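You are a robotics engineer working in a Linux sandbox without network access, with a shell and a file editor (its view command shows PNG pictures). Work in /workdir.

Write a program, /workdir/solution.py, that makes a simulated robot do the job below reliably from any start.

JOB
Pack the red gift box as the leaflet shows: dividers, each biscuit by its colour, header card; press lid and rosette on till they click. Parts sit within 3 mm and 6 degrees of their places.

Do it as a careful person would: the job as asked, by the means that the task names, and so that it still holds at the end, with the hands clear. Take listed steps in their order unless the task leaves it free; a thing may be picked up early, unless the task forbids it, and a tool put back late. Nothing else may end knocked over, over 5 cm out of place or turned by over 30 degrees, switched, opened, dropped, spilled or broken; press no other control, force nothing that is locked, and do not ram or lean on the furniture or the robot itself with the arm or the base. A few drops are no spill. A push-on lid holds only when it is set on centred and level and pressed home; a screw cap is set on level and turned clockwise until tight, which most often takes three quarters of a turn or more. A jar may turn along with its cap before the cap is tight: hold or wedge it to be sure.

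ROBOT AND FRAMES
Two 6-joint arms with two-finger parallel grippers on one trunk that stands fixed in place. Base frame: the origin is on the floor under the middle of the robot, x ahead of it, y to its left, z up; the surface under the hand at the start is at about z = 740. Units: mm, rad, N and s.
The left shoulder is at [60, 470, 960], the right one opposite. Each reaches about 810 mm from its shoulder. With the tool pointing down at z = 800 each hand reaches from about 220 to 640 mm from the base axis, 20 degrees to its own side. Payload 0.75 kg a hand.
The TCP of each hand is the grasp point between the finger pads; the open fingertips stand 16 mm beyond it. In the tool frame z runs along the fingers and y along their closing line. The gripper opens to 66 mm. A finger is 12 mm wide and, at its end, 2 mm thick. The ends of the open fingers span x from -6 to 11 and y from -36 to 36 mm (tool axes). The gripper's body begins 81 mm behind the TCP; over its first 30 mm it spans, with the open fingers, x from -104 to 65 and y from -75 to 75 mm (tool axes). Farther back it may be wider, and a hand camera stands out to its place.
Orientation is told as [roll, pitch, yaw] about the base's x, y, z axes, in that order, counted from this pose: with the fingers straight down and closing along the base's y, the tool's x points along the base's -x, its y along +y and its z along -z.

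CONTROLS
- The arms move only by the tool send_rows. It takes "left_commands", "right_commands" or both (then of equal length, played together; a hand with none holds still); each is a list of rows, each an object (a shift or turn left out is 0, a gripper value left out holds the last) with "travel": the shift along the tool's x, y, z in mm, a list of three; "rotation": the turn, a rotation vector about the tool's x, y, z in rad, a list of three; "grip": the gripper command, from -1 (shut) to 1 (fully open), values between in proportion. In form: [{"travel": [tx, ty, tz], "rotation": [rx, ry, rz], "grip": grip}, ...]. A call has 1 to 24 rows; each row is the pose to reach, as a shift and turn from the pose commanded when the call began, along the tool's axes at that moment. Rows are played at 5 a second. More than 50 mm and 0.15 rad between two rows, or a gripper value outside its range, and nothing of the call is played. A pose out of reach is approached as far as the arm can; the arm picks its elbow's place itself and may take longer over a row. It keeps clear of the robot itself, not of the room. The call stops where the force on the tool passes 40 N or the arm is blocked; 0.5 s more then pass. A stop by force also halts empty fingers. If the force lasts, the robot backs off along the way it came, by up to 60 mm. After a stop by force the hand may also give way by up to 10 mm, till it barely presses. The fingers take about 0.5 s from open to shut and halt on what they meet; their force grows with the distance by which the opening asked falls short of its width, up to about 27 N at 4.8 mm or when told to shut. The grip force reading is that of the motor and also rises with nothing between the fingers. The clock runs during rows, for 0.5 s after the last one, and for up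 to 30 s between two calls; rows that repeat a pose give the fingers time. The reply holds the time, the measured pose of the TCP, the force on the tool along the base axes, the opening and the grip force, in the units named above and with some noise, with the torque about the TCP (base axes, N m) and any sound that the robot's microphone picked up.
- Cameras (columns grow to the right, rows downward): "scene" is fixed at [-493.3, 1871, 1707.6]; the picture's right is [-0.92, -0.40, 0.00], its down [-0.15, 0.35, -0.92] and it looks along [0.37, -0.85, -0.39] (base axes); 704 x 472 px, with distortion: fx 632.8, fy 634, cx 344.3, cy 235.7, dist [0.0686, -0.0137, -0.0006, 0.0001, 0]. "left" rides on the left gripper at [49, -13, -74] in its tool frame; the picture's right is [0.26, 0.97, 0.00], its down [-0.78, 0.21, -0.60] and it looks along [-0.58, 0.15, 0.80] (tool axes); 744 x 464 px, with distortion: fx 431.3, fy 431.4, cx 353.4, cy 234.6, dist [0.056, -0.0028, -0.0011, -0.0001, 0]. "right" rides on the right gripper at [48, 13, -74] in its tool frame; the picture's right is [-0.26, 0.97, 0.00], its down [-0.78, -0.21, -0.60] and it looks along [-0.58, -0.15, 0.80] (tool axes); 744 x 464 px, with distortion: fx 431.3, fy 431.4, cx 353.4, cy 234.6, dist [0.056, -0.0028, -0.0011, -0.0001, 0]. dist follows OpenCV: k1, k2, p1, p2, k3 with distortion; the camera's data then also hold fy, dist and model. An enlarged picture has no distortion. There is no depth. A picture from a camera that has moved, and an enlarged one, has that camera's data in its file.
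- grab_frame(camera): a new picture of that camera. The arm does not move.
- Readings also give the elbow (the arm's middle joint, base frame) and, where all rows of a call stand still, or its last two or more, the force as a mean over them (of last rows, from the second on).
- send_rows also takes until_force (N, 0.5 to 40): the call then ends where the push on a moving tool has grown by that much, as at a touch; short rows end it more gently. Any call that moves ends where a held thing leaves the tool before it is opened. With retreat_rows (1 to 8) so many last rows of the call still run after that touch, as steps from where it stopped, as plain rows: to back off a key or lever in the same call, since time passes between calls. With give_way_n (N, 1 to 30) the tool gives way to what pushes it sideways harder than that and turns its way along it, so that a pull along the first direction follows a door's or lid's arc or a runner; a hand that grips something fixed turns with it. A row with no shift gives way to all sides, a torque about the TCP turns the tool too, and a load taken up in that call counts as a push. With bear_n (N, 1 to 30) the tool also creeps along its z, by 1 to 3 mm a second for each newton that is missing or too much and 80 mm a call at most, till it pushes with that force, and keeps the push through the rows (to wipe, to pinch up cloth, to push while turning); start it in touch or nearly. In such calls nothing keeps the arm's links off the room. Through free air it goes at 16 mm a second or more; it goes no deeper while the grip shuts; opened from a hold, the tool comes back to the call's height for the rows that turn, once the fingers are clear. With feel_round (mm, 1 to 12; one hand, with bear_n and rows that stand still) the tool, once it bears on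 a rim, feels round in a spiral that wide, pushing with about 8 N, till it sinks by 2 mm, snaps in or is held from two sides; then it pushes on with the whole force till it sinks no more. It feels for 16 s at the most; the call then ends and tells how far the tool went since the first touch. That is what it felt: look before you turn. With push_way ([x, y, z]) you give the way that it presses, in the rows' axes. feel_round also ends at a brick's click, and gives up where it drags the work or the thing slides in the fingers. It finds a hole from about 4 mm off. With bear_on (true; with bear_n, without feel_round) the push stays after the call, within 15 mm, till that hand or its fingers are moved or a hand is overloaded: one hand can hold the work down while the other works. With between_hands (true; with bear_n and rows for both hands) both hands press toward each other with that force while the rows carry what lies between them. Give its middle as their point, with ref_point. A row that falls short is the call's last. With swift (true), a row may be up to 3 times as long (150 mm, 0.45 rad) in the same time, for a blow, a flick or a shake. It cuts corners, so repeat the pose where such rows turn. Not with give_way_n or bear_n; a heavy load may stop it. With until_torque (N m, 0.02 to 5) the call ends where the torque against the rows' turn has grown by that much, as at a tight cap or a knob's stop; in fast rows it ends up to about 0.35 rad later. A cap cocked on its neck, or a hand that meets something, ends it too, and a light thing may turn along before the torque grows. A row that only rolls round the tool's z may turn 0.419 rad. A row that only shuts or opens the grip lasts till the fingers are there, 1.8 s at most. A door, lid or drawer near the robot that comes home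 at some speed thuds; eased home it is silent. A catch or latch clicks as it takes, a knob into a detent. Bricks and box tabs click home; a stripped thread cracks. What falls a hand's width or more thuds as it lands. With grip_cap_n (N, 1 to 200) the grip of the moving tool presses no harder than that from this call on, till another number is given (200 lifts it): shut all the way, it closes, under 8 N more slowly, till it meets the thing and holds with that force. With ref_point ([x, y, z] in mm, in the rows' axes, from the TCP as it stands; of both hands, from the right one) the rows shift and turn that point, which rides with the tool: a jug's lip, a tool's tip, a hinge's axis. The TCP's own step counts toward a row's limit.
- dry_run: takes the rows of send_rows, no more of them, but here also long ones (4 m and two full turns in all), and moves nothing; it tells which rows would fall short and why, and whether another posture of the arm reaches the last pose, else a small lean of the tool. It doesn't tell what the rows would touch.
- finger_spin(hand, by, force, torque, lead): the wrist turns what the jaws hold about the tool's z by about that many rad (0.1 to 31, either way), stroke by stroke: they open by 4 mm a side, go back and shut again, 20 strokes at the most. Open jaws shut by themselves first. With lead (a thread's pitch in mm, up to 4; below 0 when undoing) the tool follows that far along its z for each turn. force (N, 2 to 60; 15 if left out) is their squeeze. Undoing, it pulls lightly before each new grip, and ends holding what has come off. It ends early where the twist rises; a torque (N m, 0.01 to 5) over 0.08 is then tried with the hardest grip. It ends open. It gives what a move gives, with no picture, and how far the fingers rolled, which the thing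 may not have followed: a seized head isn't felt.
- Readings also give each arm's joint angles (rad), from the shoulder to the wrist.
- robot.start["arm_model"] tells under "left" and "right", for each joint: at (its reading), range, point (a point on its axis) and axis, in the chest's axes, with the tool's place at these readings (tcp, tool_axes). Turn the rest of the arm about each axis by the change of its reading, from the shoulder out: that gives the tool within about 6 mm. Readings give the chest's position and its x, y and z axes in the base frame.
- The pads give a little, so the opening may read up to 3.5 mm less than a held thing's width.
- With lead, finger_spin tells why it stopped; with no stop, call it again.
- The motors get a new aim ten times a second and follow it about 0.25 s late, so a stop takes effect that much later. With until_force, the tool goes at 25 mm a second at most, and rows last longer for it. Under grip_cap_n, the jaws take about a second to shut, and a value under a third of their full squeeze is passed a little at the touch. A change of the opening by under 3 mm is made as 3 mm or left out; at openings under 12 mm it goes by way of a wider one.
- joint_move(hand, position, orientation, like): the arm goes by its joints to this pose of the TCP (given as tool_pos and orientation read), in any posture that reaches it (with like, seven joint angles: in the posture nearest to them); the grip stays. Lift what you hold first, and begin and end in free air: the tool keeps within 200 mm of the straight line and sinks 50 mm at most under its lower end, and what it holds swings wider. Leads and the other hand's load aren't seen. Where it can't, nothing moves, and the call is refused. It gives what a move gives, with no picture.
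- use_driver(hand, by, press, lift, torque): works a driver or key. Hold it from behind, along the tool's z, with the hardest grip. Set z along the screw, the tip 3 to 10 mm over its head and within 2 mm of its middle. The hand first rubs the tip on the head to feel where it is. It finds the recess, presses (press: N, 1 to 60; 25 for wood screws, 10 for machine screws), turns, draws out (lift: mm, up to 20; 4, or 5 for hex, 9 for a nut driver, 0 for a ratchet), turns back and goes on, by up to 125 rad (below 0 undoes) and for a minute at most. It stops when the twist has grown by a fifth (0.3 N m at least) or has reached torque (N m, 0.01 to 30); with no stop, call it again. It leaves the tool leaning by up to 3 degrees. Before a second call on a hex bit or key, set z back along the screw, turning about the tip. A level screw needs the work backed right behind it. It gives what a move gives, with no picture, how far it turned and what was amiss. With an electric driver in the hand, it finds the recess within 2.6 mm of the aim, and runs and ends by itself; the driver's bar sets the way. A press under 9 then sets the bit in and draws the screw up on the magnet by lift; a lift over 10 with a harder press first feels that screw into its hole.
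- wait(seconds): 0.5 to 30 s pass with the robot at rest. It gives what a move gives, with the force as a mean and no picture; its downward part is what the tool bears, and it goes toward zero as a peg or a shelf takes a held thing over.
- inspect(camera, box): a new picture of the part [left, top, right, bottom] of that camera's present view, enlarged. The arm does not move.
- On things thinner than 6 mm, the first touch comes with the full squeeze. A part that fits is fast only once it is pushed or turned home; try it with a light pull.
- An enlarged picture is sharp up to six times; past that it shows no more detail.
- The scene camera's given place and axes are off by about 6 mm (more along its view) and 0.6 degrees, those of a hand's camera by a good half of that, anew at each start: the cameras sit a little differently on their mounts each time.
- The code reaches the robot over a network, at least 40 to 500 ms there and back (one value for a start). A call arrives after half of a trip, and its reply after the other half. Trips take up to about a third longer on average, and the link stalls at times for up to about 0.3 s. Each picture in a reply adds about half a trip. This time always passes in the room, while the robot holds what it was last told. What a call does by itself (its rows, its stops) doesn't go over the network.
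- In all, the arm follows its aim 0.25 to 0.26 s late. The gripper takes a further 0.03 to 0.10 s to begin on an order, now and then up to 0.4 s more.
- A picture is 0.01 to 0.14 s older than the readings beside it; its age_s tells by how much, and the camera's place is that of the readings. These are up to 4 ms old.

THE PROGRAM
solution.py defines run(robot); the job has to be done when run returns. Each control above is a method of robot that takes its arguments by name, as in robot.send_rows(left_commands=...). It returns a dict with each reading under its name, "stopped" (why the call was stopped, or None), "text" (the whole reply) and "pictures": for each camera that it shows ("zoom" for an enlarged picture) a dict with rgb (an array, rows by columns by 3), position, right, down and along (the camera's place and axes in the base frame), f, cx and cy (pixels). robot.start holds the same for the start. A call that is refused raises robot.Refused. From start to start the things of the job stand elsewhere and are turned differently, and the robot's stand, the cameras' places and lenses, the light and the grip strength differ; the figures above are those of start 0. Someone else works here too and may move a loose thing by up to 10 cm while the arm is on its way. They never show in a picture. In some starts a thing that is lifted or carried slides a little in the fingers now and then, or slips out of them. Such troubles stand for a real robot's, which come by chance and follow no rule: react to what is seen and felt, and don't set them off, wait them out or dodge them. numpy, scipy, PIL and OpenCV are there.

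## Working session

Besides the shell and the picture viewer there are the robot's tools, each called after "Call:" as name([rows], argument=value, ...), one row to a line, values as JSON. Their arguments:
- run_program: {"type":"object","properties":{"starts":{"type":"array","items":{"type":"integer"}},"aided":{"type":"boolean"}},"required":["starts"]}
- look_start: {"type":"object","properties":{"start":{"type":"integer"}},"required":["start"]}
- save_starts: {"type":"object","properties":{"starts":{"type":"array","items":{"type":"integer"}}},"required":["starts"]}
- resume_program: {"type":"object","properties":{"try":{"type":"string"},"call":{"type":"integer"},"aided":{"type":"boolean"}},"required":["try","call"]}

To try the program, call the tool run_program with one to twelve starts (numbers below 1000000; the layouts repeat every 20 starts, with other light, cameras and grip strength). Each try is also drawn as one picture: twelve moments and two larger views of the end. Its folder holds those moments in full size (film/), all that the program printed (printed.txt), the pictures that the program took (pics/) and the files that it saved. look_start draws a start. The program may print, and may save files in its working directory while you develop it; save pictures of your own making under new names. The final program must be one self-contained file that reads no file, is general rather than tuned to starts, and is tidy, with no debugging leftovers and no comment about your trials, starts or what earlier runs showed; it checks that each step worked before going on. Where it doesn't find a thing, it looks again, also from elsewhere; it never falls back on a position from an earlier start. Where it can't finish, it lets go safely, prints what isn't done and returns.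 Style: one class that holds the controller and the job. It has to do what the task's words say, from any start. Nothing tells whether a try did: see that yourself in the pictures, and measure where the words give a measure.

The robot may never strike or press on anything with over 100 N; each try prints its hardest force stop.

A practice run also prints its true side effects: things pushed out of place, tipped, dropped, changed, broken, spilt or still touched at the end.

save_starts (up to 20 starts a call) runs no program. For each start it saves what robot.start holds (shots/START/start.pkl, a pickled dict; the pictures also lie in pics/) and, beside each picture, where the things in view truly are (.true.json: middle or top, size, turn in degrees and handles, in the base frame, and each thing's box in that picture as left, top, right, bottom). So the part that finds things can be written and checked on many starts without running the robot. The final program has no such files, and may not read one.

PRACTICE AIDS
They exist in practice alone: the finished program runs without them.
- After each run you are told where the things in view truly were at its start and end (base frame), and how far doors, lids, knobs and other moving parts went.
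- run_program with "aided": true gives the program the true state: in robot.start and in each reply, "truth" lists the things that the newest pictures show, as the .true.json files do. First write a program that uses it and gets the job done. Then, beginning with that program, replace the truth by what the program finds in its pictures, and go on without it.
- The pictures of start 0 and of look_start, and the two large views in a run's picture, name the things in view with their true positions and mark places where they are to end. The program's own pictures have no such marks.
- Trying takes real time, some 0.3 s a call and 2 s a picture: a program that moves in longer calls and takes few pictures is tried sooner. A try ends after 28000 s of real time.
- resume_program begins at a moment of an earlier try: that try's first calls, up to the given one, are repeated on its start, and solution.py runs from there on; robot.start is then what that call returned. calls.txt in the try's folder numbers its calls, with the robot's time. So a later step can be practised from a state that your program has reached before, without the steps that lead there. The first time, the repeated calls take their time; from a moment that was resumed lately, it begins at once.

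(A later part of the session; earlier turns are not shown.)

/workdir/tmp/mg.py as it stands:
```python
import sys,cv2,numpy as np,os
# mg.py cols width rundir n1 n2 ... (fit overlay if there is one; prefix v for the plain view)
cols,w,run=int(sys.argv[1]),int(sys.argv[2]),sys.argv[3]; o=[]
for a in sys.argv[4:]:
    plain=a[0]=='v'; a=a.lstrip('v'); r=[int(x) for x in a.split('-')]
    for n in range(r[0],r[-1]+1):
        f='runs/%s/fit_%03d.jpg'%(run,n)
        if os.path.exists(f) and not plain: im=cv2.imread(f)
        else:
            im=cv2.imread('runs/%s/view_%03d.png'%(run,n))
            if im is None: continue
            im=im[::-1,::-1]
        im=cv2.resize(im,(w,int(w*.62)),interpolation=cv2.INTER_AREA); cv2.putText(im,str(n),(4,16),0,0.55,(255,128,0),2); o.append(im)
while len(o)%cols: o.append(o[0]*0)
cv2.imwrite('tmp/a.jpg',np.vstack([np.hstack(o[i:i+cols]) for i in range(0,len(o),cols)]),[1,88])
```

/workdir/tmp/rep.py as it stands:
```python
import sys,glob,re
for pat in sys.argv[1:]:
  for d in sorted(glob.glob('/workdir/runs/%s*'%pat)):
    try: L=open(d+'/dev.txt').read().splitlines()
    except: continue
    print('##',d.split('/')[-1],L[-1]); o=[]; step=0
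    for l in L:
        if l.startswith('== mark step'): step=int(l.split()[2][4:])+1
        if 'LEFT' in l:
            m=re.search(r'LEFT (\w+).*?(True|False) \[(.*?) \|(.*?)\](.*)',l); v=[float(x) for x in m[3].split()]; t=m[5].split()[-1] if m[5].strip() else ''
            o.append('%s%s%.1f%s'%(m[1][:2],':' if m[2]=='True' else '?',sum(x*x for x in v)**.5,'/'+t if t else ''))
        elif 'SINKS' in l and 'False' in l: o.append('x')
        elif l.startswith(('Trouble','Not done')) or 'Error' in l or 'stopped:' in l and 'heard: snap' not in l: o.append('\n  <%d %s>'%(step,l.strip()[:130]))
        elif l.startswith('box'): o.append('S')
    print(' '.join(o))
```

Call:
run_program(starts=[20,22,26,27], aided=true)

```text
start 20: the program ran to its end; ended at 577 s after 312 calls; force stops 0; side effects: none; picture: runs/029_start20/film.png
truly, at the start (base frame, mm): long divider middle [364.0, -300.0, 762.0], turned -90.0 degrees; long divider middle [396.0, -300.0, 762.0], turned -90.0 degrees; short divider middle [268.0, -300.0, 762.0], turned -90.0 degrees; short divider middle [300.0, -300.0, 762.0], turned -90.0 degrees; short divider middle [332.0, -300.0, 762.0], turned -90.0 degrees; iced biscuit middle [391.0, 292.0, 752.0], turned -143.0 degrees; iced biscuit middle [314.0, 166.0, 752.0], turned -48.0 degrees; iced biscuit middle [318.0, 232.0, 752.0], turned -31.0 degrees; iced biscuit middle [331.0, 367.0, 752.0], turned 30.0 degrees; iced biscuit middle [387.0, 227.0, 752.0], turned 22.0 degrees; iced biscuit middle [397.0, 358.0, 752.0], turned 159.0 degrees; iced biscuit middle [325.0, 298.0, 752.0], turned -50.0 degrees; iced biscuit middle [451.0, 220.0, 752.0], turned -97.0 degrees; iced biscuit middle [459.0, 284.0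, 752.0], turned 123.0 degrees; iced biscuit middle [377.0, 158.0, 752.0], turned -117.0 degrees; iced biscuit middle [445.0, 152.0, 752.0], turned -125.0 degrees
truly, at the end (base frame, mm): long divider middle [466.0, -53.0, 758.0], turned -90.0 degrees; long divider middle [418.0, -53.0, 758.0], turned -90.0 degrees; short divider middle [442.0, -101.0, 758.0], turned -180.0 degrees; short divider middle [442.0, -53.0, 758.0], turned -180.0 degrees; short divider middle [443.0, -5.0, 758.0], turned 180.0 degrees; iced biscuit middle [397.0, 17.0, 752.0], turned -158.0 degrees; iced biscuit middle [397.0, -31.0, 752.0], turned -49.0 degrees; iced biscuit middle [318.0, 232.0, 752.0], turned -31.0 degrees; iced biscuit middle [331.0, 367.0, 752.0], turned 30.0 degrees; iced biscuit middle [387.0, 227.0, 752.0], turned 22.0 degrees; iced biscuit middle [395.0, -79.0, 752.0], turned 128.0 degrees; iced biscuit middle [325.0, 298.0, 752.0], turned -50.0 degrees; iced biscuit middle [451.0, 220.0, 752.0], turned -97.0 degrees; iced biscuit middle [459.0, 284.0, 752.0], turned 123.0 degrees; iced biscuit middle [377.0, 158.0, 752.0], turned -118.0 degrees; iced biscuit middle [445.0, 152.0, 752.0], turned -125.0 degrees

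start 22: the program ran to its end; ended at 40 s after 28 calls; force stops 0; side effects: none; picture: runs/029_start22/film.png
truly, at the start (base frame, mm): long divider middle [364.0, -200.0, 762.0], turned -90.0 degrees; long divider middle [396.0, -200.0, 762.0], turned -90.0 degrees; short divider middle [268.0, -200.0, 762.0], turned -90.0 degrees; short divider middle [300.0, -200.0, 762.0], turned -90.0 degrees; short divider middle [332.0, -200.0, 762.0], turned -90.0 degrees; iced biscuit middle [372.0, 402.0, 752.0], turned -127.0 degrees; iced biscuit middle [331.0, 259.0, 752.0], turned -33.0 degrees; iced biscuit middle [318.0, 324.0, 752.0], turned -16.0 degrees; iced biscuit middle [294.0, 458.0, 752.0], turned 46.0 degrees; iced biscuit middle [386.0, 338.0, 752.0], turned 37.0 degrees; iced biscuit middle [360.0, 466.0, 752.0], turned 174.0 degrees; iced biscuit middle [307.0, 389.0, 752.0], turned -34.0 degrees; iced biscuit middle [449.0, 348.0, 752.0], turned -81.0 degrees; iced biscuit middle [439.0, 412.0, 752.0], turned 138.0 degrees; iced biscuit middle [394.0, 268.0, 752.0], turned -102.0 degrees; iced biscuit middle [461.0, 281.0, 752.0], turned -110.0 degrees
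truly, at the end (base frame, mm): long divider middle [364.0, -200.0, 762.0], turned -90.0 degrees; long divider middle [396.0, -200.0, 762.0], turned -90.0 degrees; short divider middle [268.0, -200.0, 762.0], turned -90.0 degrees; short divider middle [300.0, -200.0, 762.0], turned -90.0 degrees; short divider middle [332.0, -200.0, 762.0], turned -90.0 degrees; iced biscuit middle [372.0, 402.0, 752.0], turned -127.0 degrees; iced biscuit middle [331.0, 259.0, 752.0], turned -33.0 degrees; iced biscuit middle [318.0, 324.0, 752.0], turned -16.0 degrees; iced biscuit middle [294.0, 458.0, 752.0], turned 46.0 degrees; iced biscuit middle [386.0, 338.0, 752.0], turned 37.0 degrees; iced biscuit middle [360.0, 466.0, 752.0], turned 174.0 degrees; iced biscuit middle [307.0, 389.0, 752.0], turned -34.0 degrees; iced biscuit middle [449.0, 348.0, 752.0], turned -81.0 degrees; iced biscuit middle [439.0, 412.0, 752.0], turned 138.0 degrees; iced biscuit middle [394.0, 268.0, 752.0], turned -102.0 degrees; iced biscuit middle [461.0, 281.0, 752.0], turned -110.0 degrees

start 26: the program ran to its end; ended at 1987 s after 1059 calls; force stops 0; side effects: none; picture: runs/029_start26/film.png
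truly, at the start (base frame, mm): long divider middle [464.0, -300.0, 762.0], turned -90.0 degrees; long divider middle [496.0, -300.0, 762.0], turned -90.0 degrees; short divider middle [368.0, -300.0, 762.0], turned -90.0 degrees; short divider middle [400.0, -300.0, 762.0], turned -90.0 degrees; short divider middle [432.0, -300.0, 762.0], turned -90.0 degrees; iced biscuit middle [472.0, 256.0, 752.0], turned -147.0 degrees; iced biscuit middle [386.0, 135.0, 752.0], turned -52.0 degrees; iced biscuit middle [394.0, 200.0, 752.0], turned -35.0 degrees; iced biscuit middle [416.0, 335.0, 752.0], turned 27.0 degrees; iced biscuit middle [463.0, 191.0, 752.0], turned 18.0 degrees; iced biscuit middle [481.0, 321.0, 752.0], turned 155.0 degrees; iced biscuit middle [406.0, 266.0, 752.0], turned -54.0 degrees; iced biscuit middle [526.0, 180.0, 752.0], turned -101.0 degrees; iced biscuit middle [538.0, 244.0, 752.0], turned 119.0 degrees; iced biscuit middle [448.0, 123.0, 752.0], turned -121.0 degrees; iced biscuit middle [515.0, 112.0, 752.0], turned -129.0 degrees
truly, at the end (base frame, mm): long divider middle [519.0, -53.0, 758.0], turned 90.0 degrees; long divider middle [567.0, -54.0, 758.0], turned -90.0 degrees; short divider middle [543.0, -6.0, 758.0], turned -1.0 degrees; short divider middle [543.0, -54.0, 758.0], turned 179.0 degrees; short divider middle [543.0, -102.0, 758.0], turned 179.0 degrees; iced biscuit middle [495.0, 19.0, 752.0], turned -162.0 degrees; iced biscuit middle [543.0, 20.0, 752.0], turned -66.0 degrees; iced biscuit middle [496.0, -75.0, 752.0], turned -51.0 degrees; iced biscuit middle [496.0, -124.0, 752.0], turned -63.0 degrees; iced biscuit middle [463.0, 191.0, 752.0], turned 18.0 degrees; iced biscuit middle [481.0,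 321.0, 752.0], turned 155.0 degrees; iced biscuit middle [542.0, -77.0, 752.0], turned -99.0 degrees; iced biscuit middle [546.0, -123.0, 752.0], turned -147.0 degrees; iced biscuit middle [544.0, -30.0, 752.0], turned 179.0 degrees; iced biscuit middle [448.0, 123.0, 752.0], turned -121.0 degrees; iced biscuit middle [515.0, 112.0, 752.0], turned -129.0 degrees

start 27: the program ran to its end; ended at 972 s after 559 calls; force stops 0; side effects: none; picture: runs/029_start27/film.png
truly, at the start (base frame, mm): long divider middle [414.0, -250.0, 762.0], turned -90.0 degrees; long divider middle [446.0, -250.0, 762.0], turned -90.0 degrees; short divider middle [318.0, -250.0, 762.0], turned -90.0 degrees; short divider middle [350.0, -250.0, 762.0], turned -90.0 degrees; short divider middle [382.0, -250.0, 762.0], turned -90.0 degrees; iced biscuit middle [501.0, 345.0, 752.0], turned -136.0 degrees; iced biscuit middle [440.0, 210.0, 752.0], turned -41.0 degrees; iced biscuit middle [436.0, 276.0, 752.0], turned -24.0 degrees; iced biscuit middle [431.0, 412.0, 752.0], turned 38.0 degrees; iced biscuit middle [506.0, 280.0, 752.0], turned 29.0 degrees; iced biscuit middle [498.0, 411.0, 752.0], turned 166.0 degrees; iced biscuit middle [435.0, 342.0, 752.0], turned -43.0 degrees; iced biscuit middle [569.0, 281.0, 752.0], turned -89.0 degrees; iced biscuit middle [569.0, 346.0, 752.0], turned 130.0 degrees; iced biscuit middle [504.0, 210.0, 752.0], turned -110.0 degrees; iced biscuit middle [572.0, 213.0, 752.0], turned -118.0 degrees
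truly, at the end (base frame, mm): short divider middle [277.0, -247.0, 741.0], turned -91.0 degrees; short divider middle [491.0, -5.0, 758.0], turned 179.0 degrees; short divider middle [491.0, 42.0, 758.0], turned 180.0 degrees; iced biscuit middle [501.0, 345.0, 752.0], turned -136.0 degrees; iced biscuit middle [440.0, 210.0, 752.0], turned -41.0 degrees; iced biscuit middle [436.0, 276.0, 752.0], turned -24.0 degrees; iced biscuit middle [431.0, 412.0, 752.0], turned 38.0 degrees; iced biscuit middle [506.0, 280.0, 752.0], turned 29.0 degrees; iced biscuit middle [498.0, 411.0, 752.0], turned 166.0 degrees; iced biscuit middle [435.0, 342.0, 752.0], turned -43.0 degrees; iced biscuit middle [569.0, 281.0, 752.0], turned -89.0 degrees; iced biscuit middle [569.0, 346.0, 752.0], turned 130.0 degrees; iced biscuit middle [504.0, 210.0, 752.0], turned -110.0 degrees; iced biscuit middle [572.0, 213.0, 752.0], turned -118.0 degrees; iced biscuit middle [567.0, 412.0, 752.0], turned -74.0 degrees; header card middle [332.0, -5.0, 783.0], turned -90.0 degrees
```

```bash
cd /workdir; python tmp/rep.py 029
```

```text
## 029_start20 calls 312 views 92 cpu 43
S lo:0.9 lo:0.6 sh:1.9/0.2 sh:2.2/0.3 sh:0.6/0.3 br:1.5/2.3 pi:3.5/2.5 
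  <7 Trouble: the left arm cannot reach along its way> 
  <7 Trouble: the left arm cannot reach along its way> 
  <7 call 307 send_rows stopped: stopped in row 7 (left hand): the force on the tool changed by as much as was asked; the commanded pos> 
  <7 Not done: green biscuit, white biscuit, pink biscuit, green biscuit, white biscuit, brown biscuit, green biscuit, white biscuit, b>
## 029_start22 calls 28 views 10 cpu 3

  <0 Trouble: the right camera does not show its fingers> 
  <0 Not done: long divider, long divider, short divider, short divider, short divider, brown biscuit, pink biscuit, green biscuit, whi>
## 029_start26 calls 1059 views 329 cpu 228
S lo:1.1 S x x 
  <1 Trouble: the right arm cannot reach along its way> 
  <1 Trouble: the right arm cannot reach its goal> x x x lo:0.9 sh:0.9/0.3 
  <3 Trouble: the short divider is not seen in the hand> sh:1.8/0.8 sh:0.6/0.6 br:0.6/0.8 pi:3.7/47.4 gr:2.7/2.3 
  <8 Trouble: the biscuit is not where it was> S 
  <8 Trouble: the biscuit is not where it was> S 
  <8 Trouble: the biscuit is not where it was> S 
  <8 Trouble: the biscuit is not where it was> S 
  <8 Trouble: the right arm finds no clear way> wh:2.7/0.9 pi:2.7/2.9 gr:3.5/0.9 wh:0.4/0.9 br:3.4/4.8 S S S S S S S S S S 
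  <13 Trouble: no biscuit could be brought to its place> 
  <13 Not done: green biscuit, white biscuit, brown biscuit, pink biscuit, card, lid, rosette>
## 029_start27 calls 559 views 191 cpu 97
S x lo:1.0 lo:0.7 sh:1.1/0.0 sh:1.1/0.8 sh:0.6/0.2 
  <4 Trouble: the right arm cannot reach along its way> x 
  <4 Trouble: the right arm cannot reach along its way> 
  <4 Trouble: the short divider is not where it was> S S 
  <4 Trouble: the short divider is not between the fingers> S S S 
  <4 Trouble: the short divider is not between the fingers> S S S S 
  <4 Trouble: no short divider could be brought to its place> 
  <4 Not done: short divider, brown biscuit, pink biscuit, green biscuit, white biscuit, pink biscuit, green biscuit, white biscuit, br>
```

```bash
cd /workdir && grep -n "PICK\|mark" runs/029_start20/dev.txt | tail -7; tail -22 runs/029_start20/dev.txt | cut -c1-220; cat runs/029_start22/dev.txt | cut -c1-200; python tmp/mg.py 4 460 029_start22 0-9
```

```text
117:PICK short divider None right cost 0.9 at [ 272.  -300.5] offset 0.0 tilt 0.00 call 198 view 71
141:== mark step4 call 232 t 422 view 82 cpu 35
142:PICK biscuit brown left cost 1.4 at [395.  293.5] offset 0.0 tilt 0.00 call 232 view 82
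158:== mark step5 call 255 t 468 view 86 cpu 38
159:PICK biscuit pink left cost 1.9 at [318.5 166. ] offset 0.0 tilt 0.15 call 255 view 86
175:== mark step6 call 282 t 517 view 90 cpu 41
176:PICK biscuit green left cost 2.5 at [404. 358.] offset 0.0 tilt 0.30 call 282 view 90
   slide True [-0.5 0.0 -3.6 | -0.1 0.1 -0.2] [  7. -11.  -2.] gap 36.0 call 276
   sight True v88 28/30 rest 97/115 s2 97% in box [-48.5 24.8 29.7 | -0.1 0.1 -45.0] in hand [1.2 -0.3 -1.2 | -0.5 -0.3 0.1]
   settle 1 True [0.3 -0.2 -0.7 | -0.5 -0.3 -0.0]
   slide True [1.2 -0.9 2.6 | -0.2 -0.0 0.1] [-9. 12. -2.] gap 42.0 call 280
   sight True v89 17/19 rest 219/249 s3 97% in box [-46.0 20.8 11.9 | 0.0 -0.0 -45.0] 
   LEFT pink True [1.7 -3.1 -0.1 | 0.0 -0.0 -0.0] TRUE [1.7 -1.9 0.0] 2.5
== mark step6 call 282 t 517 view 90 cpu 41
PICK biscuit green left cost 2.5 at [404. 358.] offset 0.0 tilt 0.30 call 282 view 90
   sight True v90 42/43 rest 0/0 s3 101% in box [-43.0 411.0 11.6 | 0.1 -0.0 -14.9] 
   slide True [-0.4 -0.8 -1.7 | 0.0 0.0 -0.2] [ 0. -1. -3.] gap 51.9 call 287
   settle 0 True [-0.4 -0.8 -1.7 | 0.0 0.0 -0.2]
   slide True [-0.1 0.2 -1.6 | 0.1 0.2 0.3] [ 2.  1. -4.] gap 51.9 call 288
   settle 5 True [-0.2 -0.1 0.7 | 0.1 0.4 0.4]
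   slide True [0.3 -1.1 0.9 | -0.4 -0.5 0.0] [-2. -0. -3.] gap 36.0 call 295
   sight True v91 56/51 rest 120/164 s6 112% in box [-49.3 -24.9 62.8 | -1.2 -2.2 -44.9] in hand [1.9 0.1 -0.4 | -0.2 -1.8 0.0]
   slide True [0.8 -1.0 2.1 | -0.3 -0.0 -0.0] [-2.  4. -1.] gap 36.0 call 299
   settle 7 True [-0.1 -0.1 0.4 | 0.4 0.5 -0.2]
Trouble: the left arm cannot reach along its way
Trouble: the left arm cannot reach along its way
   call 307 send_rows stopped: stopped in row 7 (left hand): the force on the tool changed by as much as was asked; the commanded pose now lies on the row's line, as far along as the tool got | left joints allow a turn a
Not done: green biscuit, white biscuit, pink biscuit, green biscuit, white biscuit, brown biscuit, green biscuit, white biscuit, brown biscuit, pink biscuit, card, lid, rosette
calls 312 views 92 cpu 43
   fit calibrate_camera<prepare v0 204/205 rest 0/0 s3 98%
   fit calibrate_camera<prepare v2 69/208 rest 0/0 s5 30%
   fit calibrate_camera<prepare v4 41/208 rest 0/0 s5 5%
   fit calibrate_camera<prepare v6 17/208 rest 0/0 s3 5%
   fit calibrate_camera<prepare v8 17/189 rest 0/0 s1 5%
Trouble: the right camera does not show its fingers
Not done: long divider, long divider, short divider, short divider, short divider, brown biscuit, pink biscuit, green biscuit, white biscuit, pink biscuit, green biscuit, white biscuit, brown biscuit,
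calls 28 views 10 cpu 3
```

View /workdir/tmp/a.jpg

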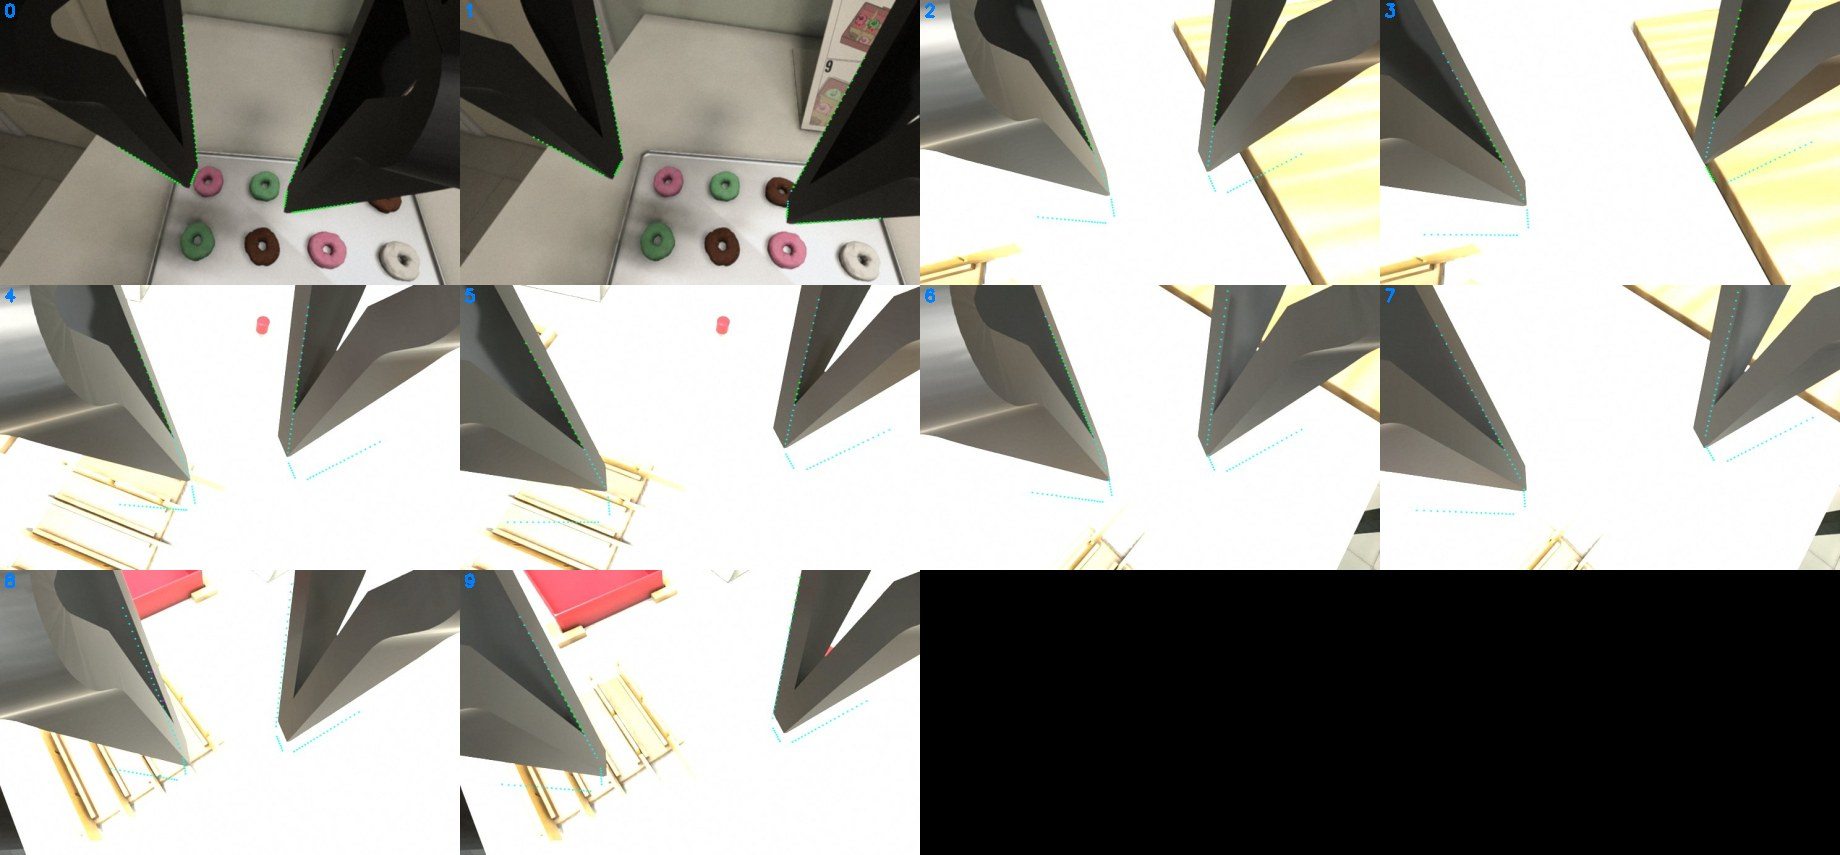

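Call:
save_starts(starts=[20,21,22,23,24,25,26,27,28,29,30,31,32,33,34,35,36,37,38,39])

```text
shots/20: start.pkl, pics/000_scene.true.json, pics/000_right.true.json, pics/000_left.true.json
shots/21: start.pkl, pics/000_scene.true.json, pics/000_right.true.json, pics/000_left.true.json
shots/22: start.pkl, pics/000_scene.true.json, pics/000_right.true.json, pics/000_left.true.json
shots/23: start.pkl, pics/000_scene.true.json, pics/000_right.true.json, pics/000_left.true.json
shots/24: start.pkl, pics/000_scene.true.json, pics/000_right.true.json, pics/000_left.true.json
shots/25: start.pkl, pics/000_scene.true.json, pics/000_right.true.json, pics/000_left.true.json
shots/26: start.pkl, pics/000_scene.true.json, pics/000_right.true.json, pics/000_left.true.json
shots/27: start.pkl, pics/000_scene.true.json, pics/000_right.true.json, pics/000_left.true.json
shots/28: start.pkl, pics/000_scene.true.json, pics/000_right.true.json, pics/000_left.true.json
shots/29: start.pkl, pics/000_scene.true.json, pics/000_right.true.json, pics/000_left.true.json
shots/30: start.pkl, pics/000_scene.true.json, pics/000_right.true.json, pics/000_left.true.json
shots/31: start.pkl, pics/000_scene.true.json, pics/000_right.true.json, pics/000_left.true.json
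shots/32: start.pkl, pics/000_scene.true.json, pics/000_right.true.json, pics/000_left.true.json
shots/33: start.pkl, pics/000_scene.true.json, pics/000_right.true.json, pics/000_left.true.json
shots/34: start.pkl, pics/000_scene.true.json, pics/000_right.true.json, pics/000_left.true.json
shots/35: start.pkl, pics/000_scene.true.json, pics/000_right.true.json, pics/000_left.true.json
shots/36: start.pkl, pics/000_scene.true.json, pics/000_right.true.json, pics/000_left.true.json
shots/37: start.pkl, pics/000_scene.true.json, pics/000_right.true.json, pics/000_left.true.json
shots/38: start.pkl, pics/000_scene.true.json, pics/000_right.true.json, pics/000_left.true.json
shots/39: start.pkl, pics/000_scene.true.json, pics/000_right.true.json, pics/000_left.true.json
```

```bash
cd /workdir && cat > tmp/t2.py <<'E'
import cv2,numpy as np,glob,sys
o=[]
for s in range(int(sys.argv[1]),int(sys.argv[2])):
    r=[]
    for c in ('left','right'):
        f=glob.glob('shots/%d/pics/*%s.png'%(s,c))[0]; im=cv2.imread(f)
        t=cv2.resize(im[::-1,::-1],(186,116),interpolation=cv2.INTER_AREA); cv2.putText(t,'%d%s'%(s,c[0]),(2,14),0,0.5,(255,128,0),2); o.append(t)
cv2.imwrite('tmp/a.jpg',np.vstack([np.hstack(o[i:i+10]) for i in range(0,len(o),10)]),[1,88])
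E
python tmp/t2.py 0 40; cat shots/22/pics/*right.json; ls runs/029_start22/pics | head
```

```text
{"position": [240.3, -17.5, 1128.9], "right": [0.2553, 0.9667, -0.0142], "down": [0.7795, -0.1972, 0.5945], "along": [0.572, -0.1629, -0.8039], "f": 431.3, "cx": 353.4, "cy": 234.6, "fy": 431.4, "dist": [0.056, -0.0028, -0.0011, -0.0001, 0], "model": "radial", "age_s": 0.039}000_left.json
000_left.png
000_right.json
000_right.png
000_scene.json
000_scene.png
005_zoom.json
005_zoom.png
008_zoom.json
008_zoom.png
```

View /workdir/tmp/a.jpg

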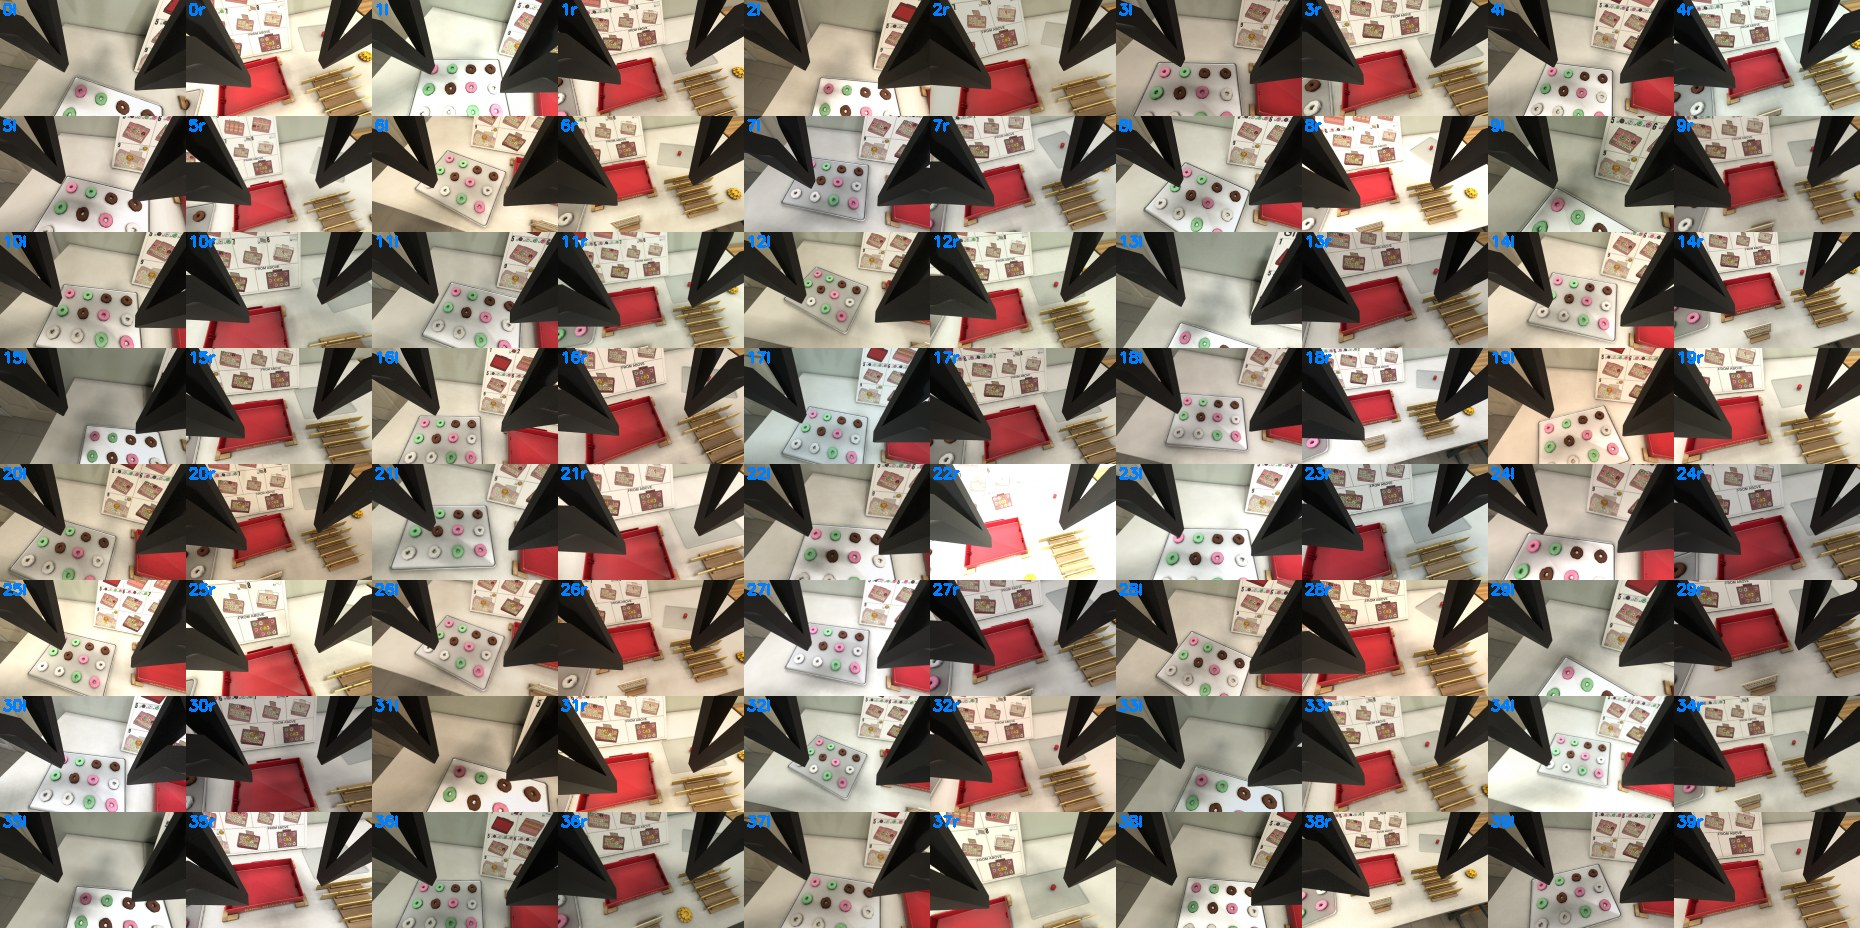

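```bash
cd /workdir && awk '/mark step3/,0' runs/029_start27/dev.txt | grep -v "^   fit\|^long\|^box" | cut -c1-150 | head -75; grep "^long" runs/029_start27/dev.txt | head -1 | cut -c1-200
```

```text
== mark step3 call 268 t 447 view 88 cpu 35
PICK short divider None right cost 1.4 at [ 323.3  -245.74] offset 0.0 tilt 0.15 call 268 view 88
   sight True v88 31/32 rest 24/92 s2 101% in box [-169.2 -243.7 22.0 | 0.0 -0.0 1.3] 
   slide True [-0.7 -1.7 -2.7 | -0.4 0.1 -0.1] [-3. -3. -4.] gap 13.3 call 273
   settle 2 True [0.3 1.0 -0.0 | 0.1 -0.2 0.1]
   slide True [-0.8 -0.3 -2.4 | -0.3 0.2 -0.1] [-2. -1. -4.] gap 13.3 call 276
   settle 1 True [-0.6 -0.1 -1.0 | -0.1 0.1 0.0]
   slide True [3.4 2.2 3.4 | 0.3 -0.6 0.0] [4. 3. 0.] gap 1.6 call 279
   sight True v89 71/116 rest 209/295 s12 52% in box [-4.8 -49.1 59.6 | 0.5 1.0 -90.2] in hand [2.9 0.1 -1.2 | -1.1 0.1 0.3]
   slide True [1.2 1.5 8.4 | 0.5 -0.6 -0.0] [-14. -16.  -0.] gap 1.6 call 284
   settle 7 True [1.3 1.5 3.1 | -0.1 0.1 -0.1]
   sight True v91 73/115 rest 215/293 s7 52% in box [0.6 -46.5 57.8 | -0.1 0.4 -90.2] in hand [3.0 0.1 -1.0 | -1.4 0.1 0.4]
   settle 6 True [0.6 0.5 0.2 | 0.3 -0.2 -0.2]
   slide True [-0.9 -1.5 -1.0 | -0.3 0.2 0.1] [-8. -8. -3.] gap 1.6 call 300
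   slide True [-0.1 0.5 2.9 | 0.3 0.1 -0.2] [ 6.  6. -1.] gap 1.6 call 301
   slide True [0.6 -0.3 1.4 | 0.0 -0.2 -0.1] [-5. -7. -0.] gap 1.6 call 302
   sight True v93 101/109 rest 202/236 s11 80% in box [0.4 -48.2 39.8 | 0.8 -0.0 -89.4] in hand [3.2 0.4 -1.7 | -1.6 -0.0 0.1]
   SINKS (31, 27, 20) True
Trouble: the right arm cannot reach along its way
   slide True [-0.0 -0.1 -0.3 | 0.2 -0.0 0.1] [12. 13. -1.] gap 1.2 call 305
   sight True v95 62/113 rest 252/346 s7 36% in box [2.9 -47.1 69.7 | 1.0 -0.8 -90.4] in hand [3.0 0.1 1.5 | -1.1 -0.5 0.3]
   slide True [-1.8 -1.5 -0.9 | -0.1 0.3 -0.0] [-8. -9. -0.] gap 1.2 call 310
   settle 2 True [0.2 -0.7 -0.9 | 0.3 -0.4 0.1]
   sight True v97 69/102 rest 217/303 s10 52% in box [-0.1 -48.1 54.6 | 0.5 0.0 -89.9] in hand [3.5 0.1 1.2 | -1.1 -0.3 0.3]
   settle 0 True [-0.2 -0.4 -0.4 | 0.3 -0.3 0.1]
   slide True [0.1 -0.1 3.2 | 0.1 -0.0 -0.3] [-1. -0.  0.] gap 1.2 call 315
   slide True [-0.5 -1.4 -0.8 | -0.2 0.3 -0.1] [-5. -4.  0.] gap 1.2 call 316
   slide True [-0.9 -2.2 -0.2 | -0.5 0.3 -0.3] [-3. -4. -1.] gap 1.2 call 317
   sight True v99 74/88 rest 218/249 s10 82% in box [-0.1 -50.2 38.0 | -0.1 0.1 -90.3] in hand [3.9 0.5 0.5 | -1.7 -0.6 0.1]
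   SINKS (31, 27, 20) False
   slide True [0.5 2.7 0.6 | 0.3 -0.2 0.2] [ 6.  7. -2.] gap 1.2 call 320
   sight True v101 70/108 rest 247/329 s5 47% in box [-0.3 -45.4 63.3 | 0.1 0.0 -90.0] in hand [3.5 0.2 1.3 | -1.4 -0.4 0.3]
   slide True [1.0 1.5 5.4 | 0.2 -0.2 -0.2] [8. 8. 1.] gap 1.2 call 323
   settle 2 True [0.5 0.9 0.4 | -0.2 0.3 -0.1]
   sight True v103 69/102 rest 217/304 s3 52% in box [-0.0 -47.0 55.3 | -0.5 0.1 -90.1] in hand [3.6 0.1 1.4 | -1.4 -0.4 0.4]
   settle 1 True [0.2 -0.1 -1.5 | -0.5 0.3 -0.1]
   slide True [-1.8 -1.2 -1.8 | -0.2 0.4 0.0] [ 4.  3. -1.] gap 1.2 call 329
   slide True [-0.2 0.0 1.6 | 0.1 -0.0 0.0] [12. 13.  1.] gap 1.2 call 330
   slide True [-0.4 -2.4 -4.2 | -0.2 0.1 -0.1] [12. 13. -2.] gap 1.2 call 331
   sight True v105 68/82 rest 193/247 s5 84% in box [0.9 -49.7 34.0 | 0.4 0.1 -89.7] in hand [3.4 0.4 1.5 | -2.0 -0.8 -0.1]
   SINKS (31, 27, 20) True
Trouble: the right arm cannot reach along its way
   slide True [-0.1 1.1 0.9 | 0.5 -0.2 0.1] [10. 12. -1.] gap 1.2 call 334
   slide True [-1.1 -1.9 -0.9 | -0.5 0.3 0.1] [-3. -3. -2.] gap 1.2 call 336
   settle 1 True [-0.0 -0.8 -0.6 | -0.0 -0.0 0.2]
   slide True [-0.5 -0.1 8.3 | 0.4 -0.1 0.6] [-7. -7. 21.] gap 1.2 call 338
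   slide True [1.7 2.5 4.3 | 0.7 -0.8 0.2] [-3. -1. -0.] gap 13.3 call 340
PICK short divider None right cost 1.4 at [ 323.69 -246.77] offset 4.0 tilt 0.15 call 340 view 107
   sight False v107 0/28 rest 25/92 s2 5% in box [-167.1 -244.0 22.0 | 0.0 0.0 1.7] 
Trouble: the short divider is not where it was
   slide True [2.7 2.0 6.0 | 0.6 -0.7 0.2] [2. 2. 2.] gap 65.9 call 344
PICK short divider None right cost 1.6 at [ 275.   -251.75] offset -45.0 tilt 0.00 call 379 view 123
   sight True v123 42/54 rest 7/29 s3 80% in box [-207.9 -248.8 22.0 | 0.0 0.1 -0.6] 
   slide True [-0.9 0.2 -0.2 | -0.0 0.2 0.2] [-4. -2. -2.] gap 13.3 call 384
   settle 0 True [-0.9 0.2 -0.2 | -0.0 0.2 0.2]
   slide True [-0.4 -1.5 -1.7 | -0.3 0.3 0.2] [-4. -3. -2.] gap 13.3 call 385
   settle 4 True [-0.0 -0.0 0.6 | -0.1 0.1 0.1]
Trouble: the short divider is not between the fingers
   slide True [1.0 -0.6 0.2 | 0.1 -0.1 -0.2] [ 5.  4. -3.] gap 12.9 call 392
PICK short divider None right cost 1.6 at [ 273.5  -253.25] offset -45.0 tilt 0.00 call 455 view 151
   sight True v151 43/54 rest 6/27 s4 82% in box [-207.6 -250.3 22.0 | 0.0 0.1 -0.6] 
   slide True [1.0 1.4 -1.9 | -0.0 0.1 0.1] [ 5.  3. -4.] gap 12.9 call 460
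   settle 1 True [-0.3 0.5 -2.1 | -0.3 0.3 0.2]
   slide True [-2.8 -0.6 -2.2 | -0.3 0.2 0.1] [-2. -3. -2.] gap 12.9 call 462
   settle 2 True [-0.4 0.0 -0.2 | 0.1 -0.4 -0.0]
Trouble: the short divider is not between the fingers
   slide True [1.4 0.1 2.2 | 0.3 -0.1 -0.1] [3. 2. 0.] gap 12.9 call 467
Trouble: no short divider could be brought to its place
Not done: short divider, brown biscuit, pink biscuit, green biscuit, white biscuit, pink biscuit, green biscuit, white biscuit, brown biscuit, green b
calls 559 views 191 cpu 97
long (446 -246 0) long (415 -248 1) short(323 -246 2) short(384 -245 0) short(354 -246 0) lid(633 -316 -84) roset(476 -414 0) card(327 -4 0) card(235 -575 12) brown(500 350 0) brown(569 288 0) white(4
```

```bash
cd /workdir && awk '/mark step0/,/mark step1/' runs/029_start26/dev.txt | grep -v "^   fit\|^box\|settle" | cut -c1-150 | head -75
```

```text
== mark step0 call 99 t 176 view 38 cpu 16
long (559 -59 -0) long (450 -303 0) short(419 -310 0) short(389 -302 -1) short(357 -302 0) lid(630 -334 -22) roset(382 -446 0) card(368 -58 0) brown(4
PICK long divider None right cost 1.6 at [ 449.75 -302.75] offset -24.0 tilt 0.15 call 127 view 50
   sight True v50 32/58 rest 54/103 s2 57% in box [-79.8 -243.3 22.0 | 0.0 0.0 -0.3] 
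   slide True [0.6 -0.1 0.2 | 0.0 -0.0 -0.0] [ 1. -1.  0.] gap 13.5 call 132
   slide True [1.2 0.9 -0.8 | 0.1 -0.1 0.1] [ 7.  1. -0.] gap 13.5 call 133
   slide True [-1.1 -0.5 -2.7 | -0.1 0.5 -0.1] [-1. -0. -2.] gap 1.3 call 136
   sight True v51 91/101 rest 135/196 s16 89% in box [-23.9 -0.4 62.9 | 0.2 0.7 0.6] in hand [1.1 0.6 -0.7 | -1.0 -0.5 -0.3]
   slide True [0.1 0.0 -1.7 | -0.1 0.0 -0.1] [9. 8. 1.] gap 1.3 call 142
   sight True v53 89/104 rest 139/193 s9 84% in box [-23.8 -0.3 53.2 | 0.1 0.4 0.1] in hand [1.6 0.7 -0.7 | -1.4 -0.7 -0.4]
   slide True [0.8 0.7 3.2 | 0.3 -0.1 0.1] [-16. -13.  -1.] gap 1.3 call 145
   slide True [-0.2 -1.1 1.2 | -0.0 -0.0 0.0] [-14. -11.  -0.] gap 1.3 call 146
   slide True [2.1 0.7 6.5 | 0.4 -0.5 -0.0] [-7. -6.  1.] gap 1.3 call 147
   sight True v55 65/83 rest 145/193 s3 79% in box [-21.8 0.2 44.7 | 0.5 -0.5 0.5] in hand [2.0 0.9 -0.8 | -1.5 -0.9 -0.7]
   SINKS (31, 27, 20) False
   slide True [-2.8 -2.0 -7.2 | -0.5 0.6 -0.1] [-8. -6. -4.] gap 1.3 call 150
   sight True v57 91/104 rest 128/195 s4 86% in box [-26.6 -1.6 55.7 | -0.5 0.9 -0.4] in hand [1.8 0.8 -0.9 | -1.8 -1.0 -0.4]
   slide True [-1.4 -1.3 -2.8 | -0.4 0.2 0.1] [-10.  -9.  -2.] gap 1.3 call 153
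   sight True v59 89/104 rest 128/195 s8 84% in box [-24.4 -0.4 56.6 | 0.1 -0.1 0.0] in hand [2.0 0.8 -0.8 | -1.8 -1.0 -0.4]
   slide True [0.1 0.1 3.1 | 0.1 -0.2 -0.0] [-1.  1. -0.] gap 1.3 call 160
   slide True [-0.2 -0.7 1.4 | -0.0 0.0 -0.1] [-2. -3.  1.] gap 1.3 call 161
   slide True [0.2 -0.2 4.0 | 0.1 -0.0 -0.1] [-4. -3.  0.] gap 1.3 call 162
   sight True v61 63/113 rest 143/188 s4 52% in box [-23.2 -0.4 41.9 | 1.3 -1.1 -0.0] in hand [2.4 0.6 -0.6 | -0.8 -2.2 -0.7]
   SINKS (31, 27, 20) True
   slide True [1.5 0.1 5.0 | 0.4 -0.2 -0.1] [9. 6. 3.] gap 1.3 call 165
   slide True [1.8 0.3 9.2 | 0.5 -0.5 -0.1] [-20. -16.   2.] gap 1.3 call 166
   SINKS (8, 0) False
   slide True [-1.2 -0.3 -0.1 | -0.2 0.2 -0.1] [-13. -10.  -2.] gap 1.3 call 167
   sight True v63 85/103 rest 123/195 s15 80% in box [-24.3 0.7 67.0 | 8.0 0.3 0.5] in hand [1.2 1.1 -4.8 | -1.3 -10.5 -1.0]
Trouble: the right arm cannot reach along its way
   slide True [-0.9 -0.9 -4.4 | -0.1 0.4 0.1] [12.  9. -1.] gap 1.3 call 170
Trouble: the right arm cannot reach its goal
   slide True [-0.0 -0.4 -3.4 | -0.1 0.0 0.1] [ 1.  1. -2.] gap 1.3 call 171
   slide True [-0.8 0.0 0.3 | -0.0 0.2 -0.1] [ 1.  1. -0.] gap 1.3 call 173
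   slide True [1.4 0.6 1.6 | 0.0 -0.3 0.3] [ 8.  1. -1.] gap 1.3 call 174
   slide True [-1.0 -1.1 -1.7 | -0.1 0.1 -0.2] [ 2.  0. -3.] gap 13.2 call 176
PICK long divider None right cost 1.9 at [ 449.75 -302.75] offset 24.0 tilt 0.15 call 176 view 65
   sight True v65 38/40 rest 31/39 s5 98% in box [-75.8 -243.7 22.0 | 0.0 0.0 -0.1] 
   slide True [-1.4 -0.3 0.1 | -0.1 0.2 0.2] [-8. -3.  0.] gap 12.9 call 181
   slide True [0.1 0.1 0.9 | 0.1 -0.1 -0.0] [ 3.  1. -1.] gap 12.9 call 183
   slide True [-1.2 -0.5 -2.6 | 0.0 0.1 0.1] [-0. -0. -3.] gap 1.3 call 185
   sight True v66 55/104 rest 119/213 s16 45% in box [-21.1 -2.3 63.8 | -1.1 -0.2 -179.5] in hand [-1.5 -0.6 1.2 | 1.1 -0.2 -0.5]
   slide True [0.3 0.8 -2.7 | -0.1 0.0 0.1] [ 1.  1. -3.] gap 1.3 call 193
   sight True v68 88/106 rest 139/207 s14 82% in box [-24.2 -0.1 53.4 | -1.0 0.2 -179.7] in hand [-2.1 -0.8 1.4 | 1.5 0.1 -0.7]
   slide True [-1.2 -0.9 -4.0 | -0.1 0.2 -0.0] [-10.  -7.  -4.] gap 1.3 call 197
   slide True [0.2 0.3 2.7 | 0.2 0.0 0.0] [ 5.  5. -1.] gap 1.3 call 198
   slide True [0.4 0.3 1.7 | 0.4 -0.3 -0.2] [15. 11. -0.] gap 1.3 call 199
   sight True v70 57/116 rest 163/217 s7 48% in box [-23.2 -0.1 40.1 | -1.6 -3.4 179.9] in hand [-1.8 -0.7 1.1 | 0.9 1.8 -0.6]
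   SINKS (31, 27, 20) False
   slide True [-0.1 -0.3 0.8 | 0.1 -0.2 -0.1] [-4. -3. -2.] gap 1.3 call 202
   sight True v72 70/106 rest 119/214 s2 61% in box [-23.9 -0.3 64.1 | -0.4 0.5 -179.8] in hand [-1.7 -0.9 1.1 | 1.4 2.0 -0.8]
   slide True [0.5 -0.4 2.3 | 0.1 0.1 -0.1] [ 0. -0. -0.] gap 1.3 call 205
   sight True v74 90/107 rest 143/213 s6 83% in box [-23.1 -0.4 57.9 | 0.5 -0.9 179.7] in hand [-1.5 -0.8 0.4 | 1.6 2.4 -0.6]
   slide True [-1.3 -1.2 -2.4 | -0.2 0.3 -0.0] [-10.  -8.  -3.] gap 1.3 call 214
   slide True [-0.2 -0.3 0.2 | -0.1 -0.0 -0.1] [-11. -10.  -1.] gap 1.3 call 215
   slide True [0.4 0.5 1.0 | 0.4 -0.3 -0.3] [14. 10.  2.] gap 1.3 call 216
   sight True v76 61/114 rest 192/247 s9 52% in box [-22.9 0.2 39.9 | -2.1 -3.5 179.8] in hand [-1.2 -0.7 0.0 | 0.7 4.3 -0.7]
   SINKS (31, 27, 20) False
   slide True [0.7 1.8 3.2 | 0.2 -0.3 -0.0] [11.  9.  2.] gap 1.3 call 219
   sight True v78 63/101 rest 126/215 s6 57% in box [-23.3 1.5 66.4 | 0.5 -1.4 179.7] in hand [-1.2 -0.7 -0.7 | 1.4 5.0 -0.4]
   slide True [0.4 -0.1 -0.8 | 0.1 -0.1 -0.0] [ 3.  4. -1.] gap 1.3 call 222
   sight True v80 93/103 rest 159/212 s7 89% in box [-23.2 0.1 54.9 | 0.2 -0.0 179.9] in hand [-0.9 -0.7 -0.9 | 1.6 4.9 -0.3]
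   slide True [-0.2 -0.4 -2.8 | -0.1 -0.0 0.1] [-7. -6. -3.] gap 1.3 call 226
   slide True [0.8 1.1 1.8 | 0.3 -0.3 0.0] [12.  9.  0.] gap 1.3 call 227
   slide True [0.3 0.1 1.8 | 0.2 -0.4 0.1] [-5. -4. -1.] gap 1.3 call 228
   sight True v82 63/114 rest 209/253 s5 53% in box [-23.4 -0.1 40.8 | -1.9 -3.1 179.7] in hand [-0.5 -0.5 -1.4 | 0.7 6.7 -0.1]
   SINKS (31, 27, 20) False
   slide True [-0.9 0.9 -2.3 | -0.1 0.1 -0.0] [ 8.  8. -1.] gap 1.3 call 231
   sight True v84 93/102 rest 151/214 s4 91% in box [-25.0 0.6 61.2 | 1.3 -0.6 179.9] in hand [-0.4 -0.5 -2.1 | 1.6 7.2 0.1]
   slide True [-0.2 -0.2 -4.2 | -0.1 -0.0 0.0] [ 2.  1. -2.] gap 1.3 call 234
   sight True v86 93/103 rest 150/211 s1 89% in box [-23.5 0.6 53.7 | -0.0 -0.0 180.0] in hand [-0.3 -0.6 -2.2 | 1.7 7.1 0.2]
   slide True [-0.1 0.3 -1.2 | -0.0 0.0 0.0] [17. 14. -0.] gap 1.3 call 239
   slide True [0.2 0.6 -0.4 | 0.1 -0.2 -0.0] [14. 11. -0.] gap 1.3 call 240
   slide True [-0.2 0.3 1.0 | 0.2 -0.2 0.1] [-13. -10.  -2.] gap 1.3 call 241
   sight True v88 95/113 rest 216/251 s4 69% in box [-25.2 -0.5 39.1 | 0.4 0.2 -179.7] in hand [-0.4 -0.6 -2.1 | 1.7 7.1 0.1]
```

```bash
cd /workdir && python tmp/mg.py 3 620 029_start26 53 54 55 56 61 62 66 67 70 71 && cp tmp/a.jpg tmp/b.jpg && python tmp/mg.py 3 620 029_start27 89 90 93 94 107 123
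```

```text
(no output)
```

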